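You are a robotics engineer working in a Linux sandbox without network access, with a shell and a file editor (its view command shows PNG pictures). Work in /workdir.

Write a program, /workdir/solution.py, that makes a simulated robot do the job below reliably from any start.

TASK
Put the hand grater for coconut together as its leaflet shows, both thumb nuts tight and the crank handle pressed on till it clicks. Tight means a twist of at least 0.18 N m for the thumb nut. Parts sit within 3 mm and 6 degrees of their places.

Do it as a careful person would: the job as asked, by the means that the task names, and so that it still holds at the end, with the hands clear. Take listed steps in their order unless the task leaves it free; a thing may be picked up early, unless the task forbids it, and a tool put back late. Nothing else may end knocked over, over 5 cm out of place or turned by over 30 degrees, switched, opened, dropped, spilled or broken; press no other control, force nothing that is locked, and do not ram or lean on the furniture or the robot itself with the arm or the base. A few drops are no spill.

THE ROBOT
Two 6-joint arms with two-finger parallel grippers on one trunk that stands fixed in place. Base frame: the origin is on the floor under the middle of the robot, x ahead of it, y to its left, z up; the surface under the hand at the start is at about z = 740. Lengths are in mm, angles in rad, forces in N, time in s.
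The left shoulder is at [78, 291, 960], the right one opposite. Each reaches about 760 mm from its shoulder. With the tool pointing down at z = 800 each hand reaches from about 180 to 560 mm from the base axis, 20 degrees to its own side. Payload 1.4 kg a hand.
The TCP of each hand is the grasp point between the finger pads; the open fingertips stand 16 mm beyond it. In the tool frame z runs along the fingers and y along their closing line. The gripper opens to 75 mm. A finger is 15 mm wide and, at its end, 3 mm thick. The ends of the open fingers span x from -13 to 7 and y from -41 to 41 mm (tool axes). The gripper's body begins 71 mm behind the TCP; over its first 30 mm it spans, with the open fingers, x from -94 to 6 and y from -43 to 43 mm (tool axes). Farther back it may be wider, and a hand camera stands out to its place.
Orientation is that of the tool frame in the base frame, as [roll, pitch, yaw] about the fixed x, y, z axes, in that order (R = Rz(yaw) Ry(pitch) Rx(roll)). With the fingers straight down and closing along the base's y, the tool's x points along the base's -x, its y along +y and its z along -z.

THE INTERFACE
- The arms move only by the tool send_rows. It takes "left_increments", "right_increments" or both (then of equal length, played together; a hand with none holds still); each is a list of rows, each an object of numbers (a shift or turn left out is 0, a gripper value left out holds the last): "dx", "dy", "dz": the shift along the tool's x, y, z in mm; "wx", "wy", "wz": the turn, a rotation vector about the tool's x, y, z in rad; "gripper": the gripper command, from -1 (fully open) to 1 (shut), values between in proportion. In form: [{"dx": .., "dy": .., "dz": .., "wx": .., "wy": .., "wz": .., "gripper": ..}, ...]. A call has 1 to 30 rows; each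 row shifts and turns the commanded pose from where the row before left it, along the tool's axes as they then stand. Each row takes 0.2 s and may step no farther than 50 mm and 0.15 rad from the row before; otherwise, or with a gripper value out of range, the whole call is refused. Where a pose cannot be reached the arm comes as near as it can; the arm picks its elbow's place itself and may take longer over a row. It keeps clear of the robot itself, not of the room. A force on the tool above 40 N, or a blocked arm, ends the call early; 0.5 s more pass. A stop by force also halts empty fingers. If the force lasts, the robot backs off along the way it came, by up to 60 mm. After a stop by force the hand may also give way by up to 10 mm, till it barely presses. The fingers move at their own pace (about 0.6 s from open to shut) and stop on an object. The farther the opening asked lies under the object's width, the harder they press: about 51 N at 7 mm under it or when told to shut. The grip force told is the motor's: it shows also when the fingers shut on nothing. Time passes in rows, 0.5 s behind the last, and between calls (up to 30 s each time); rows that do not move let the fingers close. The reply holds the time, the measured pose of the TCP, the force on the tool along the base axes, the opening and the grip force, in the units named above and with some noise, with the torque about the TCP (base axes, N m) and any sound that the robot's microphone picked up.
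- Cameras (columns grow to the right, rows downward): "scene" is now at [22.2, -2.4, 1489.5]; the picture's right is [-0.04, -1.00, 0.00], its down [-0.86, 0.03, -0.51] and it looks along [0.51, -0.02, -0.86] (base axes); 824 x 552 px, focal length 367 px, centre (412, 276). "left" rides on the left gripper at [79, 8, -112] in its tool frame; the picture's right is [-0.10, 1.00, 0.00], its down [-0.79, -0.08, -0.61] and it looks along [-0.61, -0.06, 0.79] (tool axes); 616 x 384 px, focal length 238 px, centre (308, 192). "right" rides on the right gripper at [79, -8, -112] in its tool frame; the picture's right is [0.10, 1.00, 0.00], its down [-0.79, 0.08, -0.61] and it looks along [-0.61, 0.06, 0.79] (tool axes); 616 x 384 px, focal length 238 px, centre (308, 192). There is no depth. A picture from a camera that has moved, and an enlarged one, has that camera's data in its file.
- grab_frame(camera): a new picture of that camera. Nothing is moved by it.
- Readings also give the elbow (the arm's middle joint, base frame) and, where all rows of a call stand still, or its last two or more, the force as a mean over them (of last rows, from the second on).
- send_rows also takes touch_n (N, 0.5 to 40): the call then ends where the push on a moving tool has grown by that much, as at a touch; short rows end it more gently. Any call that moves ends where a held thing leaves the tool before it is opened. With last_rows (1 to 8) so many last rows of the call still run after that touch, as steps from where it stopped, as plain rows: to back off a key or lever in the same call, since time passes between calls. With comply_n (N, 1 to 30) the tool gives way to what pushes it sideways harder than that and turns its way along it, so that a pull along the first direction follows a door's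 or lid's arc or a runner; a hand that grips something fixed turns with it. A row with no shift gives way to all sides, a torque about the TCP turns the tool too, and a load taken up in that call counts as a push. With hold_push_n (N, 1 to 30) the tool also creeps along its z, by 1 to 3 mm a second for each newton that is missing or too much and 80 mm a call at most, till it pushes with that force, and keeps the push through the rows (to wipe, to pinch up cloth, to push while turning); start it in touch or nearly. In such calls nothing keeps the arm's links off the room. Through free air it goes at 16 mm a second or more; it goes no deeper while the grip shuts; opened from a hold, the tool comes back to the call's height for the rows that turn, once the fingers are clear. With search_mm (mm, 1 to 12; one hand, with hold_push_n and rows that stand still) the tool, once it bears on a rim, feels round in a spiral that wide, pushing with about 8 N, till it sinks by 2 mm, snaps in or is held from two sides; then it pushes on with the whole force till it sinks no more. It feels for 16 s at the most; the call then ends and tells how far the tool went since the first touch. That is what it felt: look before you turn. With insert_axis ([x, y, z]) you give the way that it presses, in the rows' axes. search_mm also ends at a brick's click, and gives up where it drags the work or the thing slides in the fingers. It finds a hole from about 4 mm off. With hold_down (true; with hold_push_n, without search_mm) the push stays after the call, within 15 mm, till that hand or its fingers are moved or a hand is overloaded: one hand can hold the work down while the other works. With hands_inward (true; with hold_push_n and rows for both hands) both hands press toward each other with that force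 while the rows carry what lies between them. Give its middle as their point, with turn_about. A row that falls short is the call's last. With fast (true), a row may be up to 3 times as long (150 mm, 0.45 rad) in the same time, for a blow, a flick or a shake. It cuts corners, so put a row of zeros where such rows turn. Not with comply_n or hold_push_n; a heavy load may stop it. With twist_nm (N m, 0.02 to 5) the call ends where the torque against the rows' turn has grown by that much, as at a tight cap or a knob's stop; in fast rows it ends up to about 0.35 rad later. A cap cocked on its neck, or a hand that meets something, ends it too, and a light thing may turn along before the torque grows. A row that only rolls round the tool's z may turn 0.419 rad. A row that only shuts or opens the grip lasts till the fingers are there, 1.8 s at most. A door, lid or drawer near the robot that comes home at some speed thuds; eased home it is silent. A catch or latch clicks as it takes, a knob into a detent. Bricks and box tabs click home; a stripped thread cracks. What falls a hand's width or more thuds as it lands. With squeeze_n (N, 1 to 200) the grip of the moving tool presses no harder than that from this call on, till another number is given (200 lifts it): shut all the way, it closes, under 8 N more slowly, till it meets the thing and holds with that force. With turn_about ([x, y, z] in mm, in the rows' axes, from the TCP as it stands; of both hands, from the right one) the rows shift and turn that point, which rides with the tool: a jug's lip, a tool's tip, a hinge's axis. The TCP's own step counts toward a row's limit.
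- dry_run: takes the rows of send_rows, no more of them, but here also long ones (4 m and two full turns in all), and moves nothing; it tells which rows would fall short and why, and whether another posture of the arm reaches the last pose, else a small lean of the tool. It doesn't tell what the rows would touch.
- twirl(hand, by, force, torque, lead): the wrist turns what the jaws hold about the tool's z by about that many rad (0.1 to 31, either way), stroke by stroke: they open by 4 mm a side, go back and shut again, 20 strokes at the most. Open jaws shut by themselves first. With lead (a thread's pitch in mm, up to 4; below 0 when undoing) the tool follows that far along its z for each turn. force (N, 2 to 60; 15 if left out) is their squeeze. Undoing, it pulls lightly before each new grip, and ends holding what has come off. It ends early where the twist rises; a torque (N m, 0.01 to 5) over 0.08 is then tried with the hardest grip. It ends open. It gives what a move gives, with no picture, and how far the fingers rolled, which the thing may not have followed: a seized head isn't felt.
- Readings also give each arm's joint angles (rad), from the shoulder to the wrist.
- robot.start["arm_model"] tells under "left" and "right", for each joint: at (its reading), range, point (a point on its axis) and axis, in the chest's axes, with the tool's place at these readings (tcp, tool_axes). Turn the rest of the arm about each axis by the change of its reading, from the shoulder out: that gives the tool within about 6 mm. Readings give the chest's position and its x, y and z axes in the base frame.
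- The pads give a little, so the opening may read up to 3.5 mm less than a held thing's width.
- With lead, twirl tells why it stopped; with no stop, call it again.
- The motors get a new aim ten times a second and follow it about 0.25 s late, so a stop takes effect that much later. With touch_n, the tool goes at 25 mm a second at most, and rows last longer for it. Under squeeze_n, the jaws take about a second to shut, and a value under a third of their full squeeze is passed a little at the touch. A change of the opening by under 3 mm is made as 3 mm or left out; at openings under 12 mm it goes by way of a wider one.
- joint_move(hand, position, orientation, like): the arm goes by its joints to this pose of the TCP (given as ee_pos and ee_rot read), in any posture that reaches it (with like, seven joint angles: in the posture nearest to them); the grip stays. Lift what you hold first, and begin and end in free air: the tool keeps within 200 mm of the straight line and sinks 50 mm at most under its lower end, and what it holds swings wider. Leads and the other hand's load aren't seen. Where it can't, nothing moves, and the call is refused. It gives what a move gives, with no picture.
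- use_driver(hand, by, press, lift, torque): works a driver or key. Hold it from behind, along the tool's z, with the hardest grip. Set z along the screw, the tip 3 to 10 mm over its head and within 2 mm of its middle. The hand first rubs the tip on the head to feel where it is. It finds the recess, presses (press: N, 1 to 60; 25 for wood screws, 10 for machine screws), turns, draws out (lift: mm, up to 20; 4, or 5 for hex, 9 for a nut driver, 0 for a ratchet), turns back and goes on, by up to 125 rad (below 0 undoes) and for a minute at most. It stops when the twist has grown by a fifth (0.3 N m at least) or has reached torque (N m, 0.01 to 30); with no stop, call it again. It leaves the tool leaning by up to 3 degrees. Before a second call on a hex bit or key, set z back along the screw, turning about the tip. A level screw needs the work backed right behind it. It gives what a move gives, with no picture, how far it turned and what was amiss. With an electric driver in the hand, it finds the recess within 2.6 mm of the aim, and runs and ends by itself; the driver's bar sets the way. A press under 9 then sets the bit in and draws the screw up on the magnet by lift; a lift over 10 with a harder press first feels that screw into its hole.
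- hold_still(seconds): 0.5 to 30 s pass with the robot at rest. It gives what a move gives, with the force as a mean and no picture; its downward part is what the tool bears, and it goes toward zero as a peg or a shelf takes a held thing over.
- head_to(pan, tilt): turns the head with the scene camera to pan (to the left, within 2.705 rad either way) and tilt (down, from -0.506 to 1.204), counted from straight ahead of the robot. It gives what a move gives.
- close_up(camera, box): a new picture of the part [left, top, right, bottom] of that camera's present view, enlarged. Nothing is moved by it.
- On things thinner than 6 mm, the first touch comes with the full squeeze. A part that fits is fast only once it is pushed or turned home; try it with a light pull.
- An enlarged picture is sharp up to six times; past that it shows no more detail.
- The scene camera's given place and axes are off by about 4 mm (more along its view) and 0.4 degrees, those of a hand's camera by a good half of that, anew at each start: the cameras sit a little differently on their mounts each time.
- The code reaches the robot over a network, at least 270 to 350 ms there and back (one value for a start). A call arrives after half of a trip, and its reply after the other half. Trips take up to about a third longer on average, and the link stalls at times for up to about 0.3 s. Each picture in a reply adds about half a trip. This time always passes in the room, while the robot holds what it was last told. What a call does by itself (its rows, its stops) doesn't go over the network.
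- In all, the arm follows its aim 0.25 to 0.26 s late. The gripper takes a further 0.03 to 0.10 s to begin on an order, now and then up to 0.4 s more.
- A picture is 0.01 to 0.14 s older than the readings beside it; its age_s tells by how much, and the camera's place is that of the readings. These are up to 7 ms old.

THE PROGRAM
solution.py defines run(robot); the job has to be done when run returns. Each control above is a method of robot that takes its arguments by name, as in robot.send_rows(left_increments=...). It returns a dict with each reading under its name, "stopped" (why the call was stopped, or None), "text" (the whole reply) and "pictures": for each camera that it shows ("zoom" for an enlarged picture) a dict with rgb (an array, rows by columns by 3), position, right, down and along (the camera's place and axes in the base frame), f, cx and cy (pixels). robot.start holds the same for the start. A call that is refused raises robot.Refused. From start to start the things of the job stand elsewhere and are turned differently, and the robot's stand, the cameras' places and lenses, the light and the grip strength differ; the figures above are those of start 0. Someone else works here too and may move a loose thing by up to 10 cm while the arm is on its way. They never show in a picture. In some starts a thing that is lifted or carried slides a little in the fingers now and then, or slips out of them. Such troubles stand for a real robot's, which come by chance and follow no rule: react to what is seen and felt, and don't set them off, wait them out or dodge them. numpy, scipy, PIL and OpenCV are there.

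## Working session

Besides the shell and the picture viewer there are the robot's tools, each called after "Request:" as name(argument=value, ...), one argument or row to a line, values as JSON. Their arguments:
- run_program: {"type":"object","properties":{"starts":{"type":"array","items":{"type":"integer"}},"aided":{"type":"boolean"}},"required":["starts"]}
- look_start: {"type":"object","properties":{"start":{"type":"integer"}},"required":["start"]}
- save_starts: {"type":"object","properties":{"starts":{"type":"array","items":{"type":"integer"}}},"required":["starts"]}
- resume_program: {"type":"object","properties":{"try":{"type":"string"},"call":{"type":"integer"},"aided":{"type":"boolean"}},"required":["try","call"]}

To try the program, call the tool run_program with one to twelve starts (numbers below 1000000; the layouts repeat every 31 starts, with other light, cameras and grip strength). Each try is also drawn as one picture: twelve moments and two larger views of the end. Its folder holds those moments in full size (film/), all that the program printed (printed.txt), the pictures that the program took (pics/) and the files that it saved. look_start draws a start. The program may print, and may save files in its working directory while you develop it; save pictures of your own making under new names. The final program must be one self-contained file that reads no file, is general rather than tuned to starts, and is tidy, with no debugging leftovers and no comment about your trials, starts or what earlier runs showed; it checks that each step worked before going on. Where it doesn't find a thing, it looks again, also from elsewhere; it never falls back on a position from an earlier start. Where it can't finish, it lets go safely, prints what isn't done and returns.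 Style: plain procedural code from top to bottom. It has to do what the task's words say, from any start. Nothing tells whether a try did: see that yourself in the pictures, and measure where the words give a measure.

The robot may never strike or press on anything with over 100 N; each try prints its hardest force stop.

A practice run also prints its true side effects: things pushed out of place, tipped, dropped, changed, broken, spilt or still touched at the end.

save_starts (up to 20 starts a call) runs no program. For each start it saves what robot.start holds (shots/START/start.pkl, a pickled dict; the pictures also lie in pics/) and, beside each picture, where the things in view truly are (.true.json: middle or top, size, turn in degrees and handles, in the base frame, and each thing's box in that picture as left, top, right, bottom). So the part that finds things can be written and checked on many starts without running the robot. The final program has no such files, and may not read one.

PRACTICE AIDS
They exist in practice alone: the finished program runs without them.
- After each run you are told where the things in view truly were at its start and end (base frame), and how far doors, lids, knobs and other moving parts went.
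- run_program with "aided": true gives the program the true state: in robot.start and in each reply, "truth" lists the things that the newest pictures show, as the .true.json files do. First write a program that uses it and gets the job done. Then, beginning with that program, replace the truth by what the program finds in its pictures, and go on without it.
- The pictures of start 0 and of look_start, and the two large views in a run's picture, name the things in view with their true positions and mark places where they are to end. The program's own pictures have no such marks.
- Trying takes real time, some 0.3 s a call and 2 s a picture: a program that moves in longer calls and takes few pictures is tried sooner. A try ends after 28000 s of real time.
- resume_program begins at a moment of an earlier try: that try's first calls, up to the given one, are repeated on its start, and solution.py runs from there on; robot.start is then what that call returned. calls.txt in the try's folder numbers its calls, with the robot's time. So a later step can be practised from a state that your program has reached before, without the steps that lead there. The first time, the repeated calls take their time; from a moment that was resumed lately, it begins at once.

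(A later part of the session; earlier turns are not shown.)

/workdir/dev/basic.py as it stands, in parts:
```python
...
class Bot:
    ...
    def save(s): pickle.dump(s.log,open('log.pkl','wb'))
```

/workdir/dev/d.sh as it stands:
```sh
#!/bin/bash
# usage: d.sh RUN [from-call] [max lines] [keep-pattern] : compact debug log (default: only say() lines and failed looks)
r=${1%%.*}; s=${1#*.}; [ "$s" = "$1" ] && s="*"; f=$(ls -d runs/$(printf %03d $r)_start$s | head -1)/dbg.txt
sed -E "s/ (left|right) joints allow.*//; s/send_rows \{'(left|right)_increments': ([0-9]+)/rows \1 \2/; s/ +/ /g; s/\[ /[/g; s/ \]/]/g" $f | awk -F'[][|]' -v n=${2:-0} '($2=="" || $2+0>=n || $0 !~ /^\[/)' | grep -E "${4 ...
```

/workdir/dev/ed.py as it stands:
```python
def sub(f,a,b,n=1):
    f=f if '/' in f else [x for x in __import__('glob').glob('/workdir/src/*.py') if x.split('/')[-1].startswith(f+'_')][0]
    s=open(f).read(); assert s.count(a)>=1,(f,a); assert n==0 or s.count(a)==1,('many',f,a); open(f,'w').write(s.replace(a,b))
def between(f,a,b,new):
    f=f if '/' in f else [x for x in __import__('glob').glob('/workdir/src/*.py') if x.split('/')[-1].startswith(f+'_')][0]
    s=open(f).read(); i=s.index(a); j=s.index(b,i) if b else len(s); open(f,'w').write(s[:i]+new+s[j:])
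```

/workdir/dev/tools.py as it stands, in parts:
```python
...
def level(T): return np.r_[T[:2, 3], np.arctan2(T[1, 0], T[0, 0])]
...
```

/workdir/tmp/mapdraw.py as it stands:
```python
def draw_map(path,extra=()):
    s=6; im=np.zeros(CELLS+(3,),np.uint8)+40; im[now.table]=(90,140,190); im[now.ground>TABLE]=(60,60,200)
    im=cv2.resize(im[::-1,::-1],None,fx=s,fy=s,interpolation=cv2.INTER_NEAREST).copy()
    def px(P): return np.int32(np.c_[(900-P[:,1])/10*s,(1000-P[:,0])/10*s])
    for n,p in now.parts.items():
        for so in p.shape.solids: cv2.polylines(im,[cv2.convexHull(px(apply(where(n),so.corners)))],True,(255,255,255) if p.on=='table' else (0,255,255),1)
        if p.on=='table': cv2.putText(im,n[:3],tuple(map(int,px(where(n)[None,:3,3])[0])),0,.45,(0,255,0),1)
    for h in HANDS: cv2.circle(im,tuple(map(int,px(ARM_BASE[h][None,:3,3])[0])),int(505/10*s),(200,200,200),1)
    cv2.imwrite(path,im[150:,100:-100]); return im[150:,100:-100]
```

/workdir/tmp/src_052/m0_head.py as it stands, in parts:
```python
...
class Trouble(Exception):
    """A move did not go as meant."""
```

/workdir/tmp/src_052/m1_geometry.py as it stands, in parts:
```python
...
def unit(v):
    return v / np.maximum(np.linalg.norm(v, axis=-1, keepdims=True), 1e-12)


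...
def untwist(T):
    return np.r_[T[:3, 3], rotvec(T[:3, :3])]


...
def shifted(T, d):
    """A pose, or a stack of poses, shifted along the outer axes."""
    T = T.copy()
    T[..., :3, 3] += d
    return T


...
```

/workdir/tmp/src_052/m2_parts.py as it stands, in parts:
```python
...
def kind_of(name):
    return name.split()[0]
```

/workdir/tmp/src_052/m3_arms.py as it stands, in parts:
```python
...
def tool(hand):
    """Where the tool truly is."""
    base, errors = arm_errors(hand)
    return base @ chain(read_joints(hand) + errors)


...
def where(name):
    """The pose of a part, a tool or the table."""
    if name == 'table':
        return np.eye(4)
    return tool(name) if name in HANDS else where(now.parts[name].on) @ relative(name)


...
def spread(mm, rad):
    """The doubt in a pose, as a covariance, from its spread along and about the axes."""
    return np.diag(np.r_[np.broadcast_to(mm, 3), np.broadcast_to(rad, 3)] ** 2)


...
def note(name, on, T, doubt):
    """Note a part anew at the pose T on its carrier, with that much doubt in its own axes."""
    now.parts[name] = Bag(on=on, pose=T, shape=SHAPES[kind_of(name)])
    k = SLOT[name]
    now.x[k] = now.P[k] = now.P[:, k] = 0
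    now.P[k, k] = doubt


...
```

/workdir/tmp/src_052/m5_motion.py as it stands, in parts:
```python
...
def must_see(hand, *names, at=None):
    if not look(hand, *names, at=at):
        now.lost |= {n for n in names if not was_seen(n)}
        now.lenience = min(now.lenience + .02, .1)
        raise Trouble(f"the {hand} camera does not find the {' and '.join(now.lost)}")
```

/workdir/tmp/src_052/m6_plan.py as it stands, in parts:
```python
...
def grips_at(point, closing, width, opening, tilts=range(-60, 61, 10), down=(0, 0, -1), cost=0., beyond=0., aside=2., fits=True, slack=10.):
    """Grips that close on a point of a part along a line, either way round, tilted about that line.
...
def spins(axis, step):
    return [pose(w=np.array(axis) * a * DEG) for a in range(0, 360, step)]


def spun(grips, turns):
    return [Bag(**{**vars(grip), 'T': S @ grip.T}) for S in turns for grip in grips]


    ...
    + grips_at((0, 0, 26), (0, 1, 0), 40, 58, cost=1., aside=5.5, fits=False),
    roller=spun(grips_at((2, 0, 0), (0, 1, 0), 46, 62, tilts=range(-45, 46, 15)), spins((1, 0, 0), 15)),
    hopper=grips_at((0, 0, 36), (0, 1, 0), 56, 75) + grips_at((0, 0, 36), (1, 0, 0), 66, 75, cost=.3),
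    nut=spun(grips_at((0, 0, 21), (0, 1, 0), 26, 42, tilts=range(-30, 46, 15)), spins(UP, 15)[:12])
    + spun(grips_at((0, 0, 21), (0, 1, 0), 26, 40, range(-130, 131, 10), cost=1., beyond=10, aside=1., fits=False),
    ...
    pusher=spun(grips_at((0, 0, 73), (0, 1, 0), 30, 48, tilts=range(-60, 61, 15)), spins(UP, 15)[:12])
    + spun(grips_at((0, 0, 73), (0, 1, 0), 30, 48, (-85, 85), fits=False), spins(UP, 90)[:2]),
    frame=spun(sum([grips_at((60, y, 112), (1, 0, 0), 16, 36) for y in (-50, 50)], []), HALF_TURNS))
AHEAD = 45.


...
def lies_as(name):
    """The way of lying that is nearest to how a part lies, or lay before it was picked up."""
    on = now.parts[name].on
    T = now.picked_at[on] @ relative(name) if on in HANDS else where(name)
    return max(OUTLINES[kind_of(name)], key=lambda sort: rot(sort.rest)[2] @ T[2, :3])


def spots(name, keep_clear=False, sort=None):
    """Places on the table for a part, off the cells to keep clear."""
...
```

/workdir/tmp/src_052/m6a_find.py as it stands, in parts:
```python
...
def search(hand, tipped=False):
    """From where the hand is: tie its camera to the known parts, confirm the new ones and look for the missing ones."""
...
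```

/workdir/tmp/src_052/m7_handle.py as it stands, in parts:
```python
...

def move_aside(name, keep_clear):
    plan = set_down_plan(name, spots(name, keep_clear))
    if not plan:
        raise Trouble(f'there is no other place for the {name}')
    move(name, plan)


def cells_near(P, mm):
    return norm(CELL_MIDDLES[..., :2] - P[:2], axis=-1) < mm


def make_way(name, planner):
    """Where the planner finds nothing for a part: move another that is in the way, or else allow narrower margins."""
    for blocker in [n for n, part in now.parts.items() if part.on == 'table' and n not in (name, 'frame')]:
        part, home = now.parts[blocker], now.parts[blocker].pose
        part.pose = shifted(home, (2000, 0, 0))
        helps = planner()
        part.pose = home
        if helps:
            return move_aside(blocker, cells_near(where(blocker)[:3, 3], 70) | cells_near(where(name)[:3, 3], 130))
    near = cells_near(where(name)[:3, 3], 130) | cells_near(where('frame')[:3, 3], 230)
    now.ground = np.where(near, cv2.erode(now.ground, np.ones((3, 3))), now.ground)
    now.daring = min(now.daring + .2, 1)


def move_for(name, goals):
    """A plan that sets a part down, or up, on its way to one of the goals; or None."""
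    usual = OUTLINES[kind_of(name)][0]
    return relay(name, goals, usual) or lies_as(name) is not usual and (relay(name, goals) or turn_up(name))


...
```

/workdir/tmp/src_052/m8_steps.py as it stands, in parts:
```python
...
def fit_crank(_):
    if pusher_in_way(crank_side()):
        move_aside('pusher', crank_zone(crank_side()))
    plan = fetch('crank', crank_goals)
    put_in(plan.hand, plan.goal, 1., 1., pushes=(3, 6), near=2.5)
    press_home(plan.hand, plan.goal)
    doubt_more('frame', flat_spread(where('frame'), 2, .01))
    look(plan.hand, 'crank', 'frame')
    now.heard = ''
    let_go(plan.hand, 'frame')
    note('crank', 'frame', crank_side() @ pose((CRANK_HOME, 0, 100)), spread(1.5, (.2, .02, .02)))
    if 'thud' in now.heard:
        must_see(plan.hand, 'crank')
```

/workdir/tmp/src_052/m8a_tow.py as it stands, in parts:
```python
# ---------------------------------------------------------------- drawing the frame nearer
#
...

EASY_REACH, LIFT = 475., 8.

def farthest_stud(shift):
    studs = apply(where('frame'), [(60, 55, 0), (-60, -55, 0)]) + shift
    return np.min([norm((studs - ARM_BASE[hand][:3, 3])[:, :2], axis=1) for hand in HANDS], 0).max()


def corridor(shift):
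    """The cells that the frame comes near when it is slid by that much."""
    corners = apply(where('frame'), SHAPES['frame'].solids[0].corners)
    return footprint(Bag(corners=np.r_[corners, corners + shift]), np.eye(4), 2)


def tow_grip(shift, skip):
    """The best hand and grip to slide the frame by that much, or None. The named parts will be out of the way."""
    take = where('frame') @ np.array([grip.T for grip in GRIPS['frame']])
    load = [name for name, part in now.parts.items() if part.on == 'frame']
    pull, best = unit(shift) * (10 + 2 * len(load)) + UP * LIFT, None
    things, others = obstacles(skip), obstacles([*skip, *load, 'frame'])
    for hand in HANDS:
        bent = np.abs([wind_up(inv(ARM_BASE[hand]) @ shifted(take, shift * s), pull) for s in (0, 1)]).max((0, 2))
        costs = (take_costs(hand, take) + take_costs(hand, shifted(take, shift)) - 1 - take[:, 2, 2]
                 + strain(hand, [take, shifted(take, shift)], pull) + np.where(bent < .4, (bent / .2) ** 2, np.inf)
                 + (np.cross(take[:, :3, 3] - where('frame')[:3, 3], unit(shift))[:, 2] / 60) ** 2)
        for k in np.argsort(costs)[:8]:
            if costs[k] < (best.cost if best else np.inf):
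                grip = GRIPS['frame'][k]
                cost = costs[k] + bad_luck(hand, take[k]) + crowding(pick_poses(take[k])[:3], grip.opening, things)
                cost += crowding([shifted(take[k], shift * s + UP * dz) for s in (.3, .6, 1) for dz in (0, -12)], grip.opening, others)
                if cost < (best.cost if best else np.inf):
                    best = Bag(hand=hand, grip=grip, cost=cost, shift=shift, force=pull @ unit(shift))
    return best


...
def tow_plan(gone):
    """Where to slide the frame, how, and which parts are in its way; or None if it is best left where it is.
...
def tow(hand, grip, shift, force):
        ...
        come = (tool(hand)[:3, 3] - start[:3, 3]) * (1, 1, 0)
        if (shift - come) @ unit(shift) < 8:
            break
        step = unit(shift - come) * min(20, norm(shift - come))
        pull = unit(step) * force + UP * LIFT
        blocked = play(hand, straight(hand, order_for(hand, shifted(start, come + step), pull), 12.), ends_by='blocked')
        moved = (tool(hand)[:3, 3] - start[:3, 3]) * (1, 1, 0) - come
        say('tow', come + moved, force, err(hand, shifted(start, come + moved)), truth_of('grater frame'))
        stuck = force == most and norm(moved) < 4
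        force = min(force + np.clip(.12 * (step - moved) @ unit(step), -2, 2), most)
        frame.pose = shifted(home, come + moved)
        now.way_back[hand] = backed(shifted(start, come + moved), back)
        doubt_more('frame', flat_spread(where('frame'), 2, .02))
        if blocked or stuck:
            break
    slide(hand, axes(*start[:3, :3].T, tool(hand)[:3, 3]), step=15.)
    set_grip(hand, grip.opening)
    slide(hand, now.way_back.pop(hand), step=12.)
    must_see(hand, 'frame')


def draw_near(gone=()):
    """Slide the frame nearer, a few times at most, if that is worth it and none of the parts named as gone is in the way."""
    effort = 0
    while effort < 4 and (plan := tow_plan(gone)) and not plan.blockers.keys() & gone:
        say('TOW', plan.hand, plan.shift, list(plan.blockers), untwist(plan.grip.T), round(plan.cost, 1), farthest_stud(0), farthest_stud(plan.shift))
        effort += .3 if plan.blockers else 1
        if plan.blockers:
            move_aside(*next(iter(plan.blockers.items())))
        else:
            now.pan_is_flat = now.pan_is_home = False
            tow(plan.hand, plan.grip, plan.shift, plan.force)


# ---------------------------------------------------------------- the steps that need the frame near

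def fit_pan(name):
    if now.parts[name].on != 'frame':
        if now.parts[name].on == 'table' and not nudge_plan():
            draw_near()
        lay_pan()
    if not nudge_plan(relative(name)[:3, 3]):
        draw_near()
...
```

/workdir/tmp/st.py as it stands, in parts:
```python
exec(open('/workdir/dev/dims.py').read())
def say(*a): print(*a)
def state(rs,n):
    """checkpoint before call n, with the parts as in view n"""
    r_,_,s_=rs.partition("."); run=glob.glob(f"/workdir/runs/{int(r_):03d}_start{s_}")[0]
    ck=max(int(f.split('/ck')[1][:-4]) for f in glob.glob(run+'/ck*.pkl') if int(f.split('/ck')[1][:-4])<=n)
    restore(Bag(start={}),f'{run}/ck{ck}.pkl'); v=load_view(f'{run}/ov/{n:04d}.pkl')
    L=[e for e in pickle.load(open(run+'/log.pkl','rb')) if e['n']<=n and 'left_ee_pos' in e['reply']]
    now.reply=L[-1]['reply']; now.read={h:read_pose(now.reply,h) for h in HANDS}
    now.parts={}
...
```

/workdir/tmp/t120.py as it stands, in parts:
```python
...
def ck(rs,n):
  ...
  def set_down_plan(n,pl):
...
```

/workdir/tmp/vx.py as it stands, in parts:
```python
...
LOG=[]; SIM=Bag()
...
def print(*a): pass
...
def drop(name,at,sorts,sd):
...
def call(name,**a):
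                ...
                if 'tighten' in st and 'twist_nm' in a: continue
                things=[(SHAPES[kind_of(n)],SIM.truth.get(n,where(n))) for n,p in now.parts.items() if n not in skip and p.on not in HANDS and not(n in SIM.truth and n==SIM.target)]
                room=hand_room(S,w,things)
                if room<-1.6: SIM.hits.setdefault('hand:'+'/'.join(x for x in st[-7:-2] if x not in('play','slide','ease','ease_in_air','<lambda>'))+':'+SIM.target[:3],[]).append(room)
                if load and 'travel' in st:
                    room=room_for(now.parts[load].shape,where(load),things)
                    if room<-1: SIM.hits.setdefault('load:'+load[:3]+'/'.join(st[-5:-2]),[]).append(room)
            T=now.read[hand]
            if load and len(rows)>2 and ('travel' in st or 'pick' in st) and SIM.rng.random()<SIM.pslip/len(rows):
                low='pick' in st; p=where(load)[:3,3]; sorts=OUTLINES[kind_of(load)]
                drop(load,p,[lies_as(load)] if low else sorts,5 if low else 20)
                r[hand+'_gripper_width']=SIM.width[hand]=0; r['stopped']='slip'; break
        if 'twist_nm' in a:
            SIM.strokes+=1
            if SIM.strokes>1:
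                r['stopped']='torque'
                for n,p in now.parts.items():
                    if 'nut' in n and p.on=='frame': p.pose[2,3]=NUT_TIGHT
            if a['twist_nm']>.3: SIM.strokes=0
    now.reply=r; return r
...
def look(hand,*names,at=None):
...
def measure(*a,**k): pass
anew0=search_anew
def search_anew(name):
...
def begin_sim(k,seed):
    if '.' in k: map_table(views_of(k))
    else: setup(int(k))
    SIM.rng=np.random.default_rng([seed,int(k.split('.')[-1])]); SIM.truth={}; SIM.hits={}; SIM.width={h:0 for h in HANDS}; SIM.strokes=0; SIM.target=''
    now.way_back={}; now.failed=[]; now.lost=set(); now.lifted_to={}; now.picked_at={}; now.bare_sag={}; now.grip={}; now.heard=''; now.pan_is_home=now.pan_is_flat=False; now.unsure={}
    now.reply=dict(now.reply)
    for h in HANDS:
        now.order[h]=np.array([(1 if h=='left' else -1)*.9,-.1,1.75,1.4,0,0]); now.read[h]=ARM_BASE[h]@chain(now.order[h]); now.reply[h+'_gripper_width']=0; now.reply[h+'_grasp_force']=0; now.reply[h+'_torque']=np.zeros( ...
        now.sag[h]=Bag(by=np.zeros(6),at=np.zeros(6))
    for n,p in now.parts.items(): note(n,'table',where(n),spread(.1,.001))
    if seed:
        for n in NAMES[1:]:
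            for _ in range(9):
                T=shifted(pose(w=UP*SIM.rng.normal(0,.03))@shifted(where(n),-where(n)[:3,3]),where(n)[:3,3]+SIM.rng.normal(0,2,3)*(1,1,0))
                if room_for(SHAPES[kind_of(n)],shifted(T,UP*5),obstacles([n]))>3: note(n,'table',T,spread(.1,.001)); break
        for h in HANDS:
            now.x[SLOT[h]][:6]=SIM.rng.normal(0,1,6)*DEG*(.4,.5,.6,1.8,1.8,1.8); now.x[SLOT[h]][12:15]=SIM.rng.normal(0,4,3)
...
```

View /workdir/tmp/a.png

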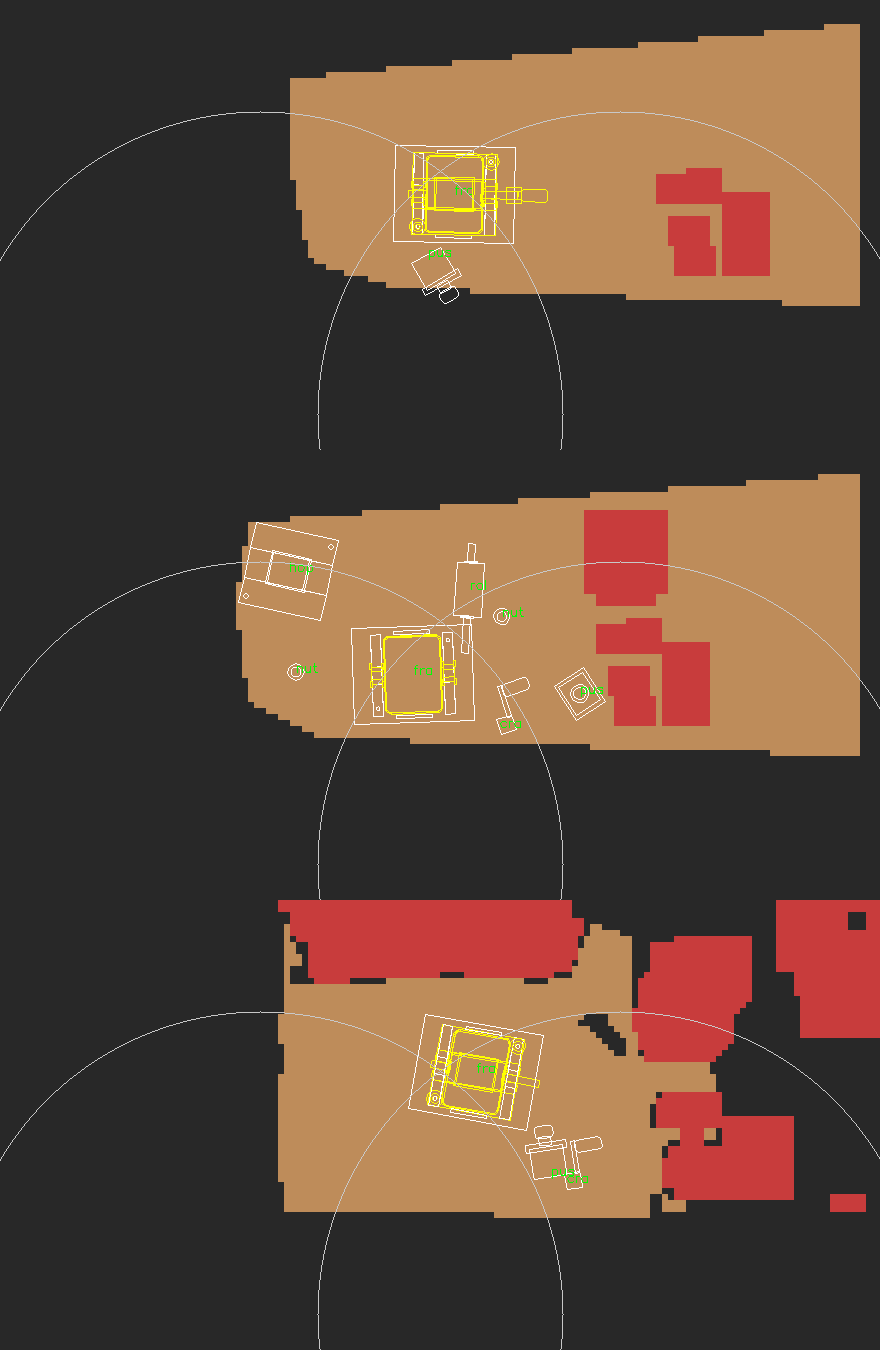

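```bash
cd /workdir; cat > tmp/slips.py <<'E'
import glob,re
tot=0
for d in sorted(glob.glob('/workdir/runs/0[45]*_start*')):
    if int(d.split('/')[-1][:3])<43: continue
    try: L=open(d+'/dbg.txt').read().split('\n')
    except: continue
    tot+=1; plan=''
    for i,l in enumerate(L):
        if re.search(r'\] (PLAN|MOVE)',l): plan=l.split('] ')[1][:16]; p0=i; shut=None
        if 'squeeze_n\': 200' in l: shut=i
        if 'TROUBLE' in l and 'left the tool' in l:
            pos=[re.search(r'pos \[([^]]*)\]',x).group(1).split() for x in L[max(0,i-6):i] if ' pos [' in x][-1]
            nxt=[re.sub(r'\s+',' ',x.split('] ',1)[1])[:70] for x in L[i:i+90] if 'sighting' in x or 'PLAN' in x or 'MOVE' in x]
            best=[x for x in nxt if 'sighting' in x and float(x.split(' [')[0].split()[-1])>.55]
            ok='together' in open(d+'/printed.txt').read()[-80:]
            print(d[-12:],plan,'calls after grip',shut and sum('send_rows' in x for x in L[shut:i]),pos,'OK' if ok else 'FAIL',best[-1:] )
print(tot)
E
python tmp/slips.py | cut -c1-170
```

```text
s/043_start3 PLAN block 2 rig calls after grip 3 ['500.6', '-294.2', '810.1'] FAIL ['sighting block 2 0.77 [ 497.5 -310. 0.35] [180. 0. 0.]']
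/044_start10 PLAN pan left 1. calls after grip 17 ['425.4', '332.6', '821.9'] OK []
/045_start17 PLAN pusher righ calls after grip 3 ['269.6', '-89.4', '961.5'] OK ['sighting pusher 0.64 [263. -95.5 1.47] [0. 0. 0.]']
/045_start42 PLAN block 1 lef calls after grip 3 ['310.6', '7.5', '804.7'] OK ['sighting block 1 0.66 [310. 5. 0.52] [180. 0. 0.]']
/049_start62 PLAN block 1 rig calls after grip 3 ['298.3', '81.1', '925.2'] OK ['sighting block 1 0.77 [277.5 72.5 2.97] [180. 0. 0.]']
/049_start62 PLAN block 2 rig calls after grip 3 ['272.6', '201.5', '926.9'] OK ['sighting roller 0.67 [ 340. -264. -1.05] [0. 0. 0.]']
/049_start62 PLAN roller righ calls after grip 2 ['346.4', '-249.5', '803.2'] OK ['sighting roller 0.67 [ 340. -264. -1.05] [0. 0. 0.]']
/049_start64 MOVE roller left calls after grip 2 ['387.6', '72.3', '802.6'] OK ['sighting roller 0.65 [392. 72. -1.57] [0. 0. 0.]']
/049_start64 PLAN block 1 lef calls after grip 3 ['378.8', '290.1', '912.4'] OK ['sighting block 1 0.81 [394.34 282.29 1.22] [90. 0. 0.]']
/049_start74 MOVE block 2 lef calls after grip 2 ['348.4', '300.', '803.1'] OK ['sighting block 2 0.75 [347.5 302.5 1.57] [180. 0. 0.]']
/050_start68 PLAN block 2 lef calls after grip 3 ['236.3', '274.5', '911.9'] FAIL ['sighting block 2 0.78 [270.21 340.66 0.35] [90. 0. 0.]']
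/050_start71 PLAN block 1 rig calls after grip 3 ['262.1', '-54.9', '920.3'] FAIL ['sighting block 1 0.59 [277.5 -87.5 0.35] [180. 0. 0.]']
/050_start79 PLAN nut 1 right calls after grip 3 ['305.1', '-97.3', '930.5'] FAIL ['sighting nut 1 0.72 [ 415. -220. 3.14] [ 0. 180. 0.]']
/051_start21 PLAN roller left calls after grip 3 ['388.4', '198.4', '904.6'] OK ['sighting roller 0.6 [388. 204. 3.14] [0. 0. 0.]']
/051_start30 MOVE block 1 lef calls after grip 3 ['312.9', '171.5', '801.1'] OK ['sighting block 1 0.75 [302.5 172.5 1.4] [0. 0. 0.]']
052_start124 PLAN roller righ calls after grip 3 ['451.6', '-256.7', '905.6'] OK ['sighting roller 0.6 [ 452. -260. 0.42] [0. 0. 0.]']
052_start133 PLAN pan left 1. calls after grip 3 ['296.2', '189.1', '948.3'] OK ['sighting pan 0.83 [342. 218. 1.57] [0. 0. 0.]']
052_start133 PLAN nut 1 right calls after grip 2 ['357.9', '-137.5', '796.7'] OK ['sighting nut 1 0.75 [ 355. -142.5 0. ] [0. 0. 0.]']
052_start133 PLAN pusher righ calls after grip 3 ['252.9', '-250.5', '984.1'] OK ['sighting pusher 0.72 [ 294.5 -246. 0. ] [0. 0. 0.]']
052_start139 PLAN block 2 lef calls after grip 3 ['345.8', '270.7', '806.2'] OK ['sighting block 2 0.68 [332.5 257.5 0.35] [0. 0. 0.]']
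90
```

```bash
cd /workdir; cat tmp/p2.py | cut -c1-220; python - <<'E'
s=open('/workdir/tmp/vx.py').read()
s=s.replace("def run_dummy","").replace("anew0=search_anew","""way0=make_way
def make_way(name,planner):
    SIM.ways=getattr(SIM,'ways',0)+1; LOG.append('way')
    pickle.dump({k:v for k,v in vars(now).items() if k not in('robot','view','fits')},open(f'/workdir/tmp/fail_{SIM.job}.pkl','wb'))
    if LOG[-3:]==['way']*3: raise RuntimeError('could not be fitted '+name)
    way0(name,planner)
anew0=search_anew""")
open('/workdir/tmp/vx.py','w').write(s)
E
export OMP_NUM_THREADS=1 OPENBLAS_NUM_THREADS=1; timeout 400 python tmp/vx.py 51.25 1 2 .04 .08 | cut -c1-600;  python tmp/fl.py 51.25_1 'block 2'
```

```text
"""python tmp/p2.py K,K kind,kind : tipped parts in the virtual planner"""
import sys,copy
__name__='x'; exec(open('/workdir/tmp/p1.py').read())
rng=np.random.default_rng(int(sys.argv[3]) if sys.argv[3:] else 0)
def snap(): return {n:Bag(**vars(p)) for n,p in now.parts.items()},now.ground.copy()
def unsnap(s): now.parts={n:Bag(**vars(p)) for n,p in s[0].items()}; now.ground=s[1].copy()
GO={'block':block_goals,'nut':nut_goals,'crank':crank_goals,'pusher':pusher_goals}
def takeable(n):
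    grips=GRIPS[kind_of(n)]; things=obstacles(); take=where(n)@np.array([g.T for g in grips]); c=np.min([take_costs(h,take) for h in HANDS],0)
    g=[g for g in np.flatnonzero(np.isfinite(c)) if over_table(where(n),grips[g])]
    return f'<{len(g)}/{sum(np.isfinite(crowding(pick_poses(take[i])[:3],grips[i].opening,things)) for i in g)}>'
if 'quick' in sys.argv:
    def make_way(*a): raise Trouble('')
def trial(n):
    kind=kind_of(n); s=snap()
    for i,sort in enumerate(OUTLINES[kind]):
        if i==0 and kind!='crank': continue
        for _ in range(50):
            T=shifted(pose(w=UP*rng.uniform(0,7))@resting(kind,sort),(s[0][n].pose[:3,3]+rng.normal(0,15,3))*(1,1,0))
            if room_for(SHAPES[kind],shifted(T,UP*5),obstacles([n]))>3: break
        note(n,'table',T,spread(.1,.001)); LOG.clear(); t0=time.time(); LOG.append(takeable(n)); virtual(n,GO[kind]); print(k,n,i,np.round(T[:2,3]),*LOG,'%.0fs'%(time.time()-t0),flush=True); unsnap(s)
for k in sys.argv[1].split(','):
    load(k)
    for n,step in STEPS[1:]:
        if kind_of(n) in sys.argv[2].split(',') and not n.endswith('1'): trial(n)
        if 'nut' in n: virtual(n,nut_goals)
        elif n=='crank':
            if pusher_in_way(crank_side()): move_aside('pusher', crank_zone(crank_side()))
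            virtual(n,crank_goals)
        else: step(n)
FAIL 51.25 1 pa fr bl !bl1 <the right arm stopped: slip> way way way GIVEUP  47s
block 2 lies [90.  0.  0.] [482.2 -26.5   1.1] reachable grips [ 5 11]
   190 right False cost 0.3 lean 20 room: self -10 others [-10, -12, -20] blind inf
   86 right False cost 0.3 lean 20 room: self 9 others [-10, -17, -2] blind 0.0
   32 left False cost 0.4 lean 40 room: self 9 others [-18, -12, -12] blind inf
   97 right False cost 0.5 lean 20 room: self 9 others [-31, -17, -14] blind 0.0
   189 right False cost 0.6 lean 20 room: self -9 others [-9, -32, -20] blind 0.0
   96 right False cost 0.8 lean 0 room: self 9 others [-12, -12, -7] blind 0.0
   188 right False cost 0.8 lean 0 room: self -8 others [-8, -13, -14] blind 0.0
   33 right False cost 0.9 lean 40 room: self 9 others [-30, -30, -26] blind 0.0
   75 right False cost 1.1 lean 50 room: self 8 others [-6, -26, -25] blind inf
   137 left False cost 1.1 lean 40 room: self -9 others [-9, -14, -14] blind inf
   31 left False cost 1.3 lean 50 room: self 9 others [-17, -13, -13] blind inf
```

View /workdir/tmp/a.png

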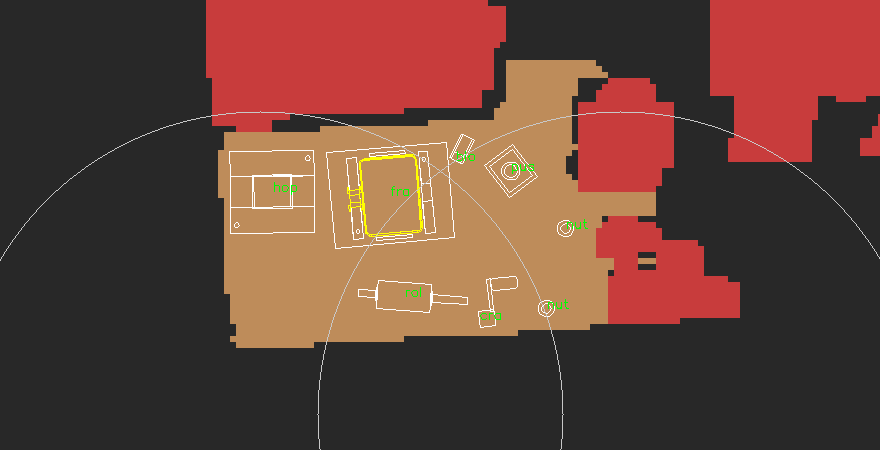

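```bash
cd /workdir; cat > tmp/e1.py <<'E'
import sys; sys.path.insert(0,'dev'); from ed import *
sub('m7','''def move_aside(name, keep_clear):
    plan = set_down_plan(name, spots(name, keep_clear))
    if not plan:
        raise Trouble(f'there is no other place for the {name}')
    move(name, plan)


def cells_near''','''def cells_near''')
sub('m7','''        if helps:
            return move_aside(blocker, cells_near(where(blocker)[:3, 3], 70) | cells_near(where(name)[:3, 3], 130))
''','''        keep_clear = cells_near(where(blocker)[:3, 3], 70) | cells_near(where(name)[:3, 3], 130)
        plan = helps and set_down_plan(blocker, spots(blocker, keep_clear))
        if plan:
            return move(blocker, plan)
''')
sub('m7','''def move_for(name, goals):''','''def move_aside(name, keep_clear):
    """Take a part off these cells."""
    def planner():
        return set_down_plan(name, spots(name, keep_clear))

    plan = planner()
    if not plan:
        make_way(name, planner)
        raise Trouble(f'there is no other place for the {name}')
    move(name, plan)


def move_for(name, goals):''')
sub('m8a',"EASY_REACH, LIFT = 475., 8.","EASY_REACH, FULL_REACH, LIFT = 475., 512., 8.")
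sub('m8a',"corners + shift]), np.eye(4), 2)","corners + shift]), np.eye(4), 2 - (now.daring > .3))")
sub('m8a','''    """The best hand and grip to slide the frame by that much, or None. The named parts will be out of the way."""
    take = where('frame') @ np.array([grip.T for grip in GRIPS['frame']])
''','''    """The best hand and grip to slide the frame by that much, or None. The named parts will be out of the way.

    A grip to one side of its middle turns the frame, and one behind its middle tips it.
    """
    take = where('frame') @ np.array([grip.T for grip in GRIPS['frame']])
    lever = take[:, :3, 3] - where('frame')[:3, 3]
''')
sub('m8a',"+ (np.cross(take[:, :3, 3] - where('frame')[:3, 3], unit(shift))[:, 2] / 60) ** 2)","+ (np.cross(lever, unit(shift))[:, 2] / 60) ** 2 + np.maximum(-lever @ unit(shift), 0) / 15)")
sub('m8a','''        stuck = force == most and norm(moved) < 4
''','''        stuck, tips = force == most and norm(moved) < 4, tool(hand)[2, 3] > start[2, 3] + 7
''')
sub('m8a','''        if blocked or stuck:
            break
''','''        if blocked or stuck or tips:
            now.failed.append((hand, shifted(start, come + moved)))
            break
''')
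between('m8a','def draw_near(','# ------','''def draw_near(gone=()):
    """Slide the frame nearer, a few times at most, if that is worth it and none of the parts named as gone is in the way."""
    effort = 0
    while effort < 4:
        plan = tow_plan(gone)
        if not plan and not gone and farthest_stud(0) > FULL_REACH:
            effort += .5
            make_way('frame', lambda: tow_plan(gone))
        elif not plan or plan.blockers.keys() & gone:
            return
        elif plan.blockers:
            effort += .3
            move_aside(*next(iter(plan.blockers.items())))
        else:
            say('TOW', plan.hand, plan.shift, untwist(plan.grip.T), round(plan.cost, 1), farthest_stud(0), farthest_stud(plan.shift))
            effort += 1
            now.pan_is_flat = now.pan_is_home = False
            tow(plan.hand, plan.grip, plan.shift, plan.force)


''')
E
cat dev/ed.py; python tmp/e1.py; sed -n '/^def draw_near/,/^def fit_pan/p' src/m8a_tow.py | tail -8
cat > tmp/t120b.py <<'E'
__name__='x'; exec(open('/workdir/tmp/t120.py').read())
def move(name,plan): note(name,'table',plan.goal.T,spread(.1,.001)); print('move',name,plan.hand,round(plan.cost,1),level(plan.goal.T))
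def tow(hand,grip,shift,force): now.parts['frame'].pose=shifted(now.parts['frame'].pose,shift)
for rs,n in (('52.120',208),('52.139',245)):
    ck(rs,n); t=time.time(); draw_near(); print(rs,farthest_stud(0),time.time()-t)
E
python tmp/t120b.py
```

```text
def sub(f,a,b,n=1):
    f=f if '/' in f else [x for x in __import__('glob').glob('/workdir/src/*.py') if x.split('/')[-1].startswith(f+'_')][0]
    s=open(f).read(); assert s.count(a)>=1,(f,a); assert n==0 or s.count(a)==1,('many',f,a); open(f,'w').write(s.replace(a,b))
def between(f,a,b,new):
    f=f if '/' in f else [x for x in __import__('glob').glob('/workdir/src/*.py') if x.split('/')[-1].startswith(f+'_')][0]
    s=open(f).read(); i=s.index(a); j=s.index(b,i) if b else len(s); open(f,'w').write(s[:i]+new+s[j:])
            effort += 1
            now.pan_is_flat = now.pan_is_home = False
            tow(plan.hand, plan.grip, plan.shift, plan.force)


# ---------------------------------------------------------------- the steps that need the frame near

def fit_pan(name):
move hopper left 2.9 [340.   380.    -1.75]
TOW left [-30.  15.   0.] [-60.    48.27 113.     1.93  -1.93   0.52] 2.1 553.6714691094609 522.1440251898675
move roller left 2.2 [520. 380.   0.]
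move hopper left 2.5 [340.   380.     3.14]
TOW left [-60.   0.   0.] [-60.   -51.88 112.68   2.03  -2.03   0.36] 2.5 522.1440251898675 462.51427272205757
52.120 462.51427272205746 6.2801806926727295
move roller left 1.5 [340.  260.    0.7]
move nut 2 right 2.6 [ 460.   -180.      2.79]
TOW left [-180.    0.    0.] [ 60.    51.88 111.32   2.03   2.03  -0.36] 3.8 624.6086231181498 473.1897404192166
52.139 473.1897404192166 5.229792833328247
```

```bash
cd /workdir; python - <<'E'
s=open('/workdir/tmp/vx.py').read()
old=s[s.index("            if load and len(rows)>2"):s.index("                r[hand+'_gripper_width']=SIM.width[hand]=0")]
new="""            if load and len(rows)>2 and 'pick' in st and i==0: SIM.due=SIM.rng.integers(1,9) if SIM.rng.random()<SIM.pslip else -1
            SIM.due-=1
            if load and SIM.due==0:
                low='pick' in st; p=where(load)[:3,3]; sorts=OUTLINES[kind_of(load)]
                drop(load,p,[lies_as(load)] if SIM.rng.random()<(.7 if low else .4) else sorts,6 if low else 22)
"""
s=s.replace(old,new).replace("SIM.strokes=0; SIM.target=''","SIM.strokes=0; SIM.due=-1; SIM.target=''")
s=s.replace("if LOG[-3:]==['way']*3:","if LOG[-4:]==['way']*4:")
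open('/workdir/tmp/vx.py','w').write(s)
import sys; sys.path.insert(0,'dev'); from ed import *
sub('m6',"""    roller=spun(grips_at((2, 0, 0), (0, 1, 0), 46, 62, tilts=range(-45, 46, 15)), spins((1, 0, 0), 15)),
""","""    roller=spun(grips_at((2, 0, 0), (0, 1, 0), 46, 62, tilts=range(-45, 46, 15)), spins((1, 0, 0), 15))
    + spun(sum([grips_at((x, 0, 0), (0, 1, 0), 46, 62, (-30, 0, 30), cost=3., fits=False) for x in (-20, 24)], []), spins((1, 0, 0), 30)),
""")
sub('m6',"""(-85, 85), fits=False), spins(UP, 90)[:2]),
""","""(-85, 85), fits=False), spins(UP, 90)[:2])
    + sum([grips_at((0, 0, 27), closing, width, 75, (-125, -105, -85, -65, -45, 45, 65, 85, 105, 125), cost=1., fits=False)
           for closing, width in (((1, 0, 0), 55), ((0, 1, 0), 48))], []),
""")
E
export OMP_NUM_THREADS=1 OPENBLAS_NUM_THREADS=1; python tmp/fl.py 13_1 pusher 15_1 roller 51.22_1 pusher | grep -v 'others \[-\|self -'
nohup python tmp/vx.py 0,1,2,3,4,5,6,7,8,9,10,11,12,13,14,15 2 3 .2 .1 > tmp/vx_a.txt 2>&1 &
nohup python tmp/vx.py 16,17,18,19,51.20,51.21,51.22,51.23,51.24,51.25,51.26,51.27,51.28,51.29,51.30,52.120 2 3 .2 .1 > tmp/vx_b.txt 2>&1 &
```

```text
pusher lies [83.6  0.   0. ] [321.9  21.6  -1. ] reachable grips [8 2]
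roller lies [0. 0. 0.] [517.4 -48.5   3.1] reachable grips [19 27]
pusher lies [83.6  0.   0. ] [ 291.  -183.7    1.7] reachable grips [3 7]
   226 right False cost 0.1 lean 1 room: self 4 others [0, -5, -1] blind 0.0
   242 left False cost 1.5 lean 21 room: self 6 others [0, 7, 7] blind 0.0
```

```bash
cd /workdir; python - <<'E'
from PIL import Image
import glob
ims=[]
for s in (125,130,131):
    im=Image.open(f'runs/052_start{s}/film.png'); ims.append(im.crop((20,600,620,1000)))
    f=sorted(glob.glob(f'runs/052_start{s}/ov/*.jpg')); ims.append(Image.open(f[-1]).resize((600,374)))
W=Image.new('RGB',(1200,1200))
for i,im in enumerate(ims): W.paste(im,(600*(i%2),400*(i//2)))
W.save('tmp/b.png')
E
for s in 125 130 131; do dev/d.sh 52.$s 0 400 'pressed|thud|snap' | tail -3 | cut -c1-160; done
```

```text
[544|1215] pressed 22 snap
[623|1344] pressed 22 snap
[657|1446] pressed 22 snap
```

View /workdir/tmp/b.png

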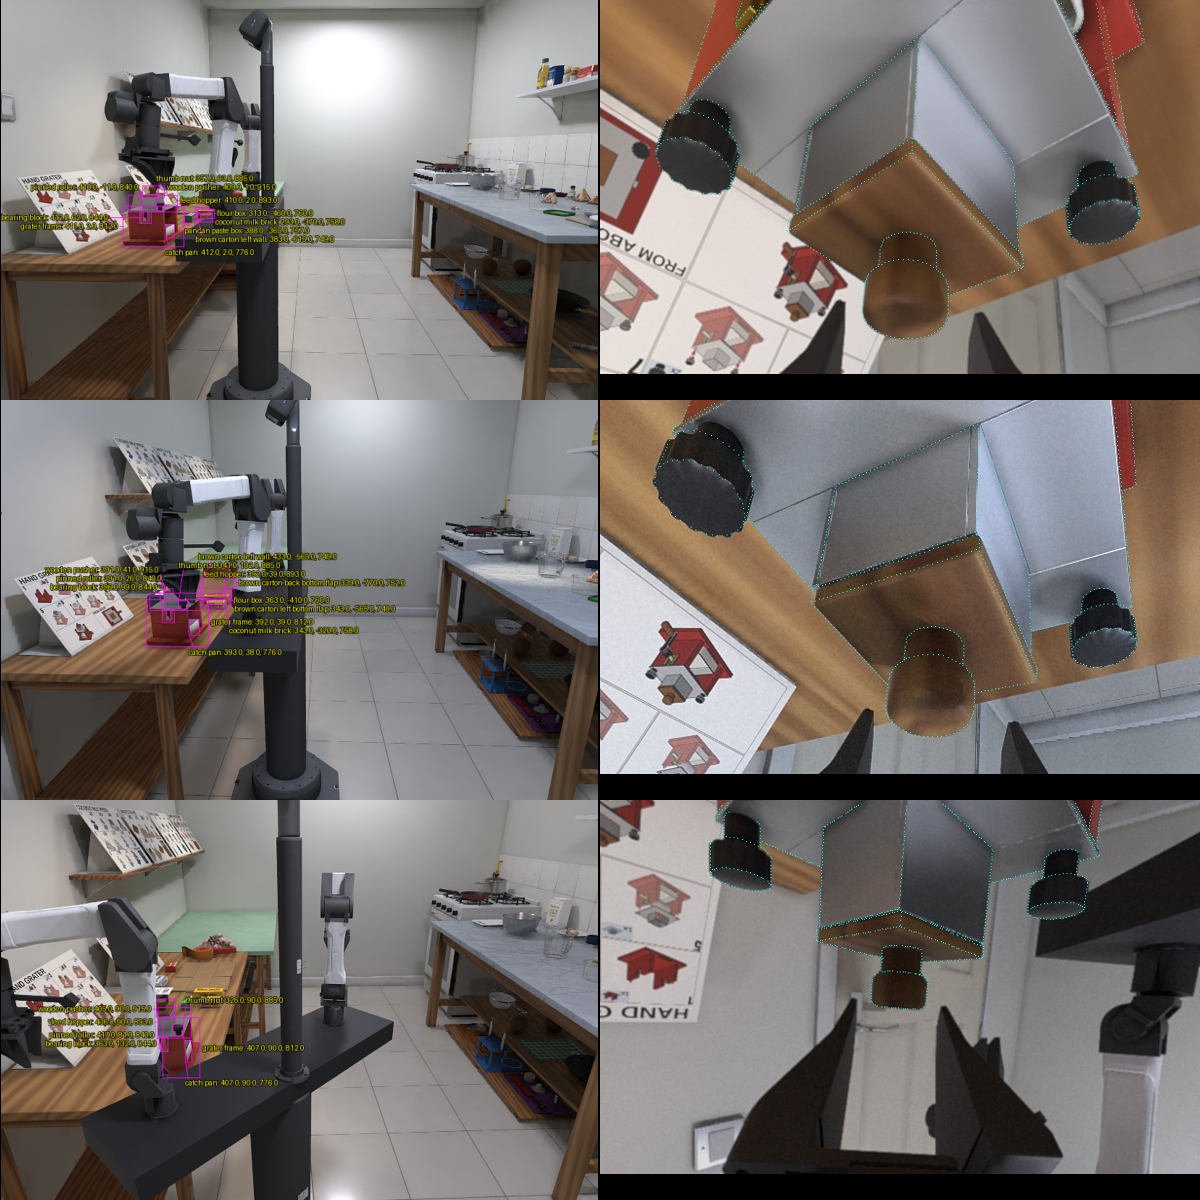

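```bash
cd /workdir; python - <<'E'
import sys; sys.path.insert(0,'dev'); from ed import *
sub('m8',"""    if 'thud' in now.heard:
        must_see(plan.hand, 'crank')""","""    if not look(plan.hand, 'crank') and 'thud' in now.heard:
        must_see(plan.hand, 'crank')""")
E
sleep 420; cat tmp/vx_a.txt tmp/vx_b.txt | wc -l; cat tmp/vx_a.txt tmp/vx_b.txt | grep -E '^FAIL|\[|way' | sed -E 's/<the (left|right) (arm stopped: slip|camera does not find the [a-z 12]*)>//g' | cut -c1-420
```

```text
21
FAIL 1 2 pa fr (bl) !bl3  way way way way GIVEUP  180s
ok 6 2 pa fr bl (bl) bl (ro) tow fr ro ho !nu1  way (pu) ?pu  (nu) !nu1  (nu) (nu) nu ?nu  !nu0  nu cr pu 57s
ok 18 2 pa (ro) ?ro  (ro) tow fr bl !bl2  (bl) (bl) bl fr ro ho !nu0  !nu0  nu nu cr pu [hand:put_down:blo -3] [hand:put_down/let_go:blo -11] 35s
FAIL 19 2 pa fr bl bl (ro) tow fr ro !ho0  ho nu nu !cr1  cr !pu1  way way way way GIVEUP  39s
ok 51.24 2 pa fr bl bl (ro) (pu) ?pu  (pu) tow fr ro !ho0  ho ?nu  ?nu  nu nu (pu) cr !pu1  (pu) ?pu  !pu2  pu [hand:fetch/move/put_down/let_go/set_grip:pus -2] [hand:put_down/let_go:pus -2] 30s
FAIL 51.25 2 pa fr bl bl fr !ro0  way way way way GIVEUP  30s
ok 51.27 2 way (ro) (pa) pa (ro) tow fr bl bl fr (ro) !ro0  way (cr) (ro) ro ho nu nu cr !pu2  (pu) pu 34s
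```

```bash
cd /workdir; export OMP_NUM_THREADS=1 OPENBLAS_NUM_THREADS=1; python tmp/fl.py 1_2 'block 1' 19_2 pusher 51.25_2 roller | cut -c1-130
```

```text
block 1 lies [180.   0.   0.] [290.6 104.4  -0.9] reachable grips [12  9]
   128 left False cost 0.1 lean 20 room: self 9 others [3, 7, 16] blind 0.0
   37 left False cost 0.1 lean 20 room: self 9 others [1, 14, 25] blind 0.0
   127 left False cost 0.2 lean 0 room: self 9 others [4, 10, 21] blind 0.0
   134 left False cost 0.2 lean 0 room: self 9 others [5, 9, 19] blind 0.0
   161 right False cost 0.3 lean 40 room: self 8 others [3, 3, 2] blind 0.0
   59 right False cost 0.3 lean 40 room: self 8 others [8, 11, 9] blind 0.0
   28 left False cost 0.4 lean 20 room: self 9 others [15, 22, 25] blind 0.0
   133 left False cost 0.6 lean 20 room: self 9 others [6, 6, 13] blind 0.0
   158 right False cost 0.6 lean 40 room: self 8 others [-3, -3, -3] blind 0.0
   38 left False cost 0.7 lean 40 room: self 9 others [-4, 4, 13] blind 0.0
   64 right False cost 0.7 lean 40 room: self 8 others [-19, -4, 3] blind 0.0
   129 left False cost 0.7 lean 40 room: self 9 others [-3, 6, 10] blind 0.0
   29 left False cost 0.8 lean 0 room: self 9 others [12, 12, 15] blind 0.0
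   36 left False cost 0.9 lean 0 room: self 9 others [9, 23, 25] blind 0.0
pusher lies [83.6  0.   0. ] [ 587.2 -243.4    0.4] reachable grips [0 4]
   242 right False cost 0.4 lean 21 room: self 6 others [-4, -4, -4] blind 0.0
   224 right False cost 0.8 lean 41 room: self 4 others [-14, -14, -7] blind 0.0
   243 right False cost 1.3 lean 41 room: self 4 others [-19, -19, -19] blind 0.0
   189 right True cost 1.9 lean 61 room: self -73 others [-73, -62, -51] blind 0.0
roller lies [0. 0. 0.] [243.1  59.2   2.6] reachable grips [16 18]
   25 left True cost 0.3 lean 21 room: self -2 others [-2, -7, -3] blind 0.0
   347 right False cost 0.3 lean 30 room: self 6 others [-16, -16, -16] blind 0.0
   12 right True cost 0.3 lean 30 room: self 6 others [-18, -18, -18] blind 0.0
   341 right False cost 0.4 lean 30 room: self 6 others [-18, -18, -14] blind 0.0
   11 right True cost 0.4 lean 15 room: self 6 others [-5, -5, -2] blind 0.0
   39 left True cost 0.5 lean 33 room: self -9 others [-9, -6, -3] blind 0.0
   336 right False cost 0.5 lean 30 room: self 5 others [-7, -5, 2] blind 0.0
   334 right True cost 0.7 lean 33 room: self -2 others [-2, -6, -12] blind 0.0
   15 right True cost 0.8 lean 33 room: self -3 others [-3, -10, -11] blind inf
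   53 left True cost 0.9 lean 47 room: self -13 others [-13, -21, -21] blind 0.0
   352 left False cost 0.9 lean 30 room: self -8 others [-8, 1, 5] blind 0.0
   333 right True cost 1.0 lean 21 room: self -2 others [-2, 4, 3] blind 0.0
   26 left True cost 1.0 lean 33 room: self -2 others [-2, -33, -28] blind 0.0
   66 left True cost 1.2 lean 60 room: self -14 others [-14, -3, -20] blind 0.0
```

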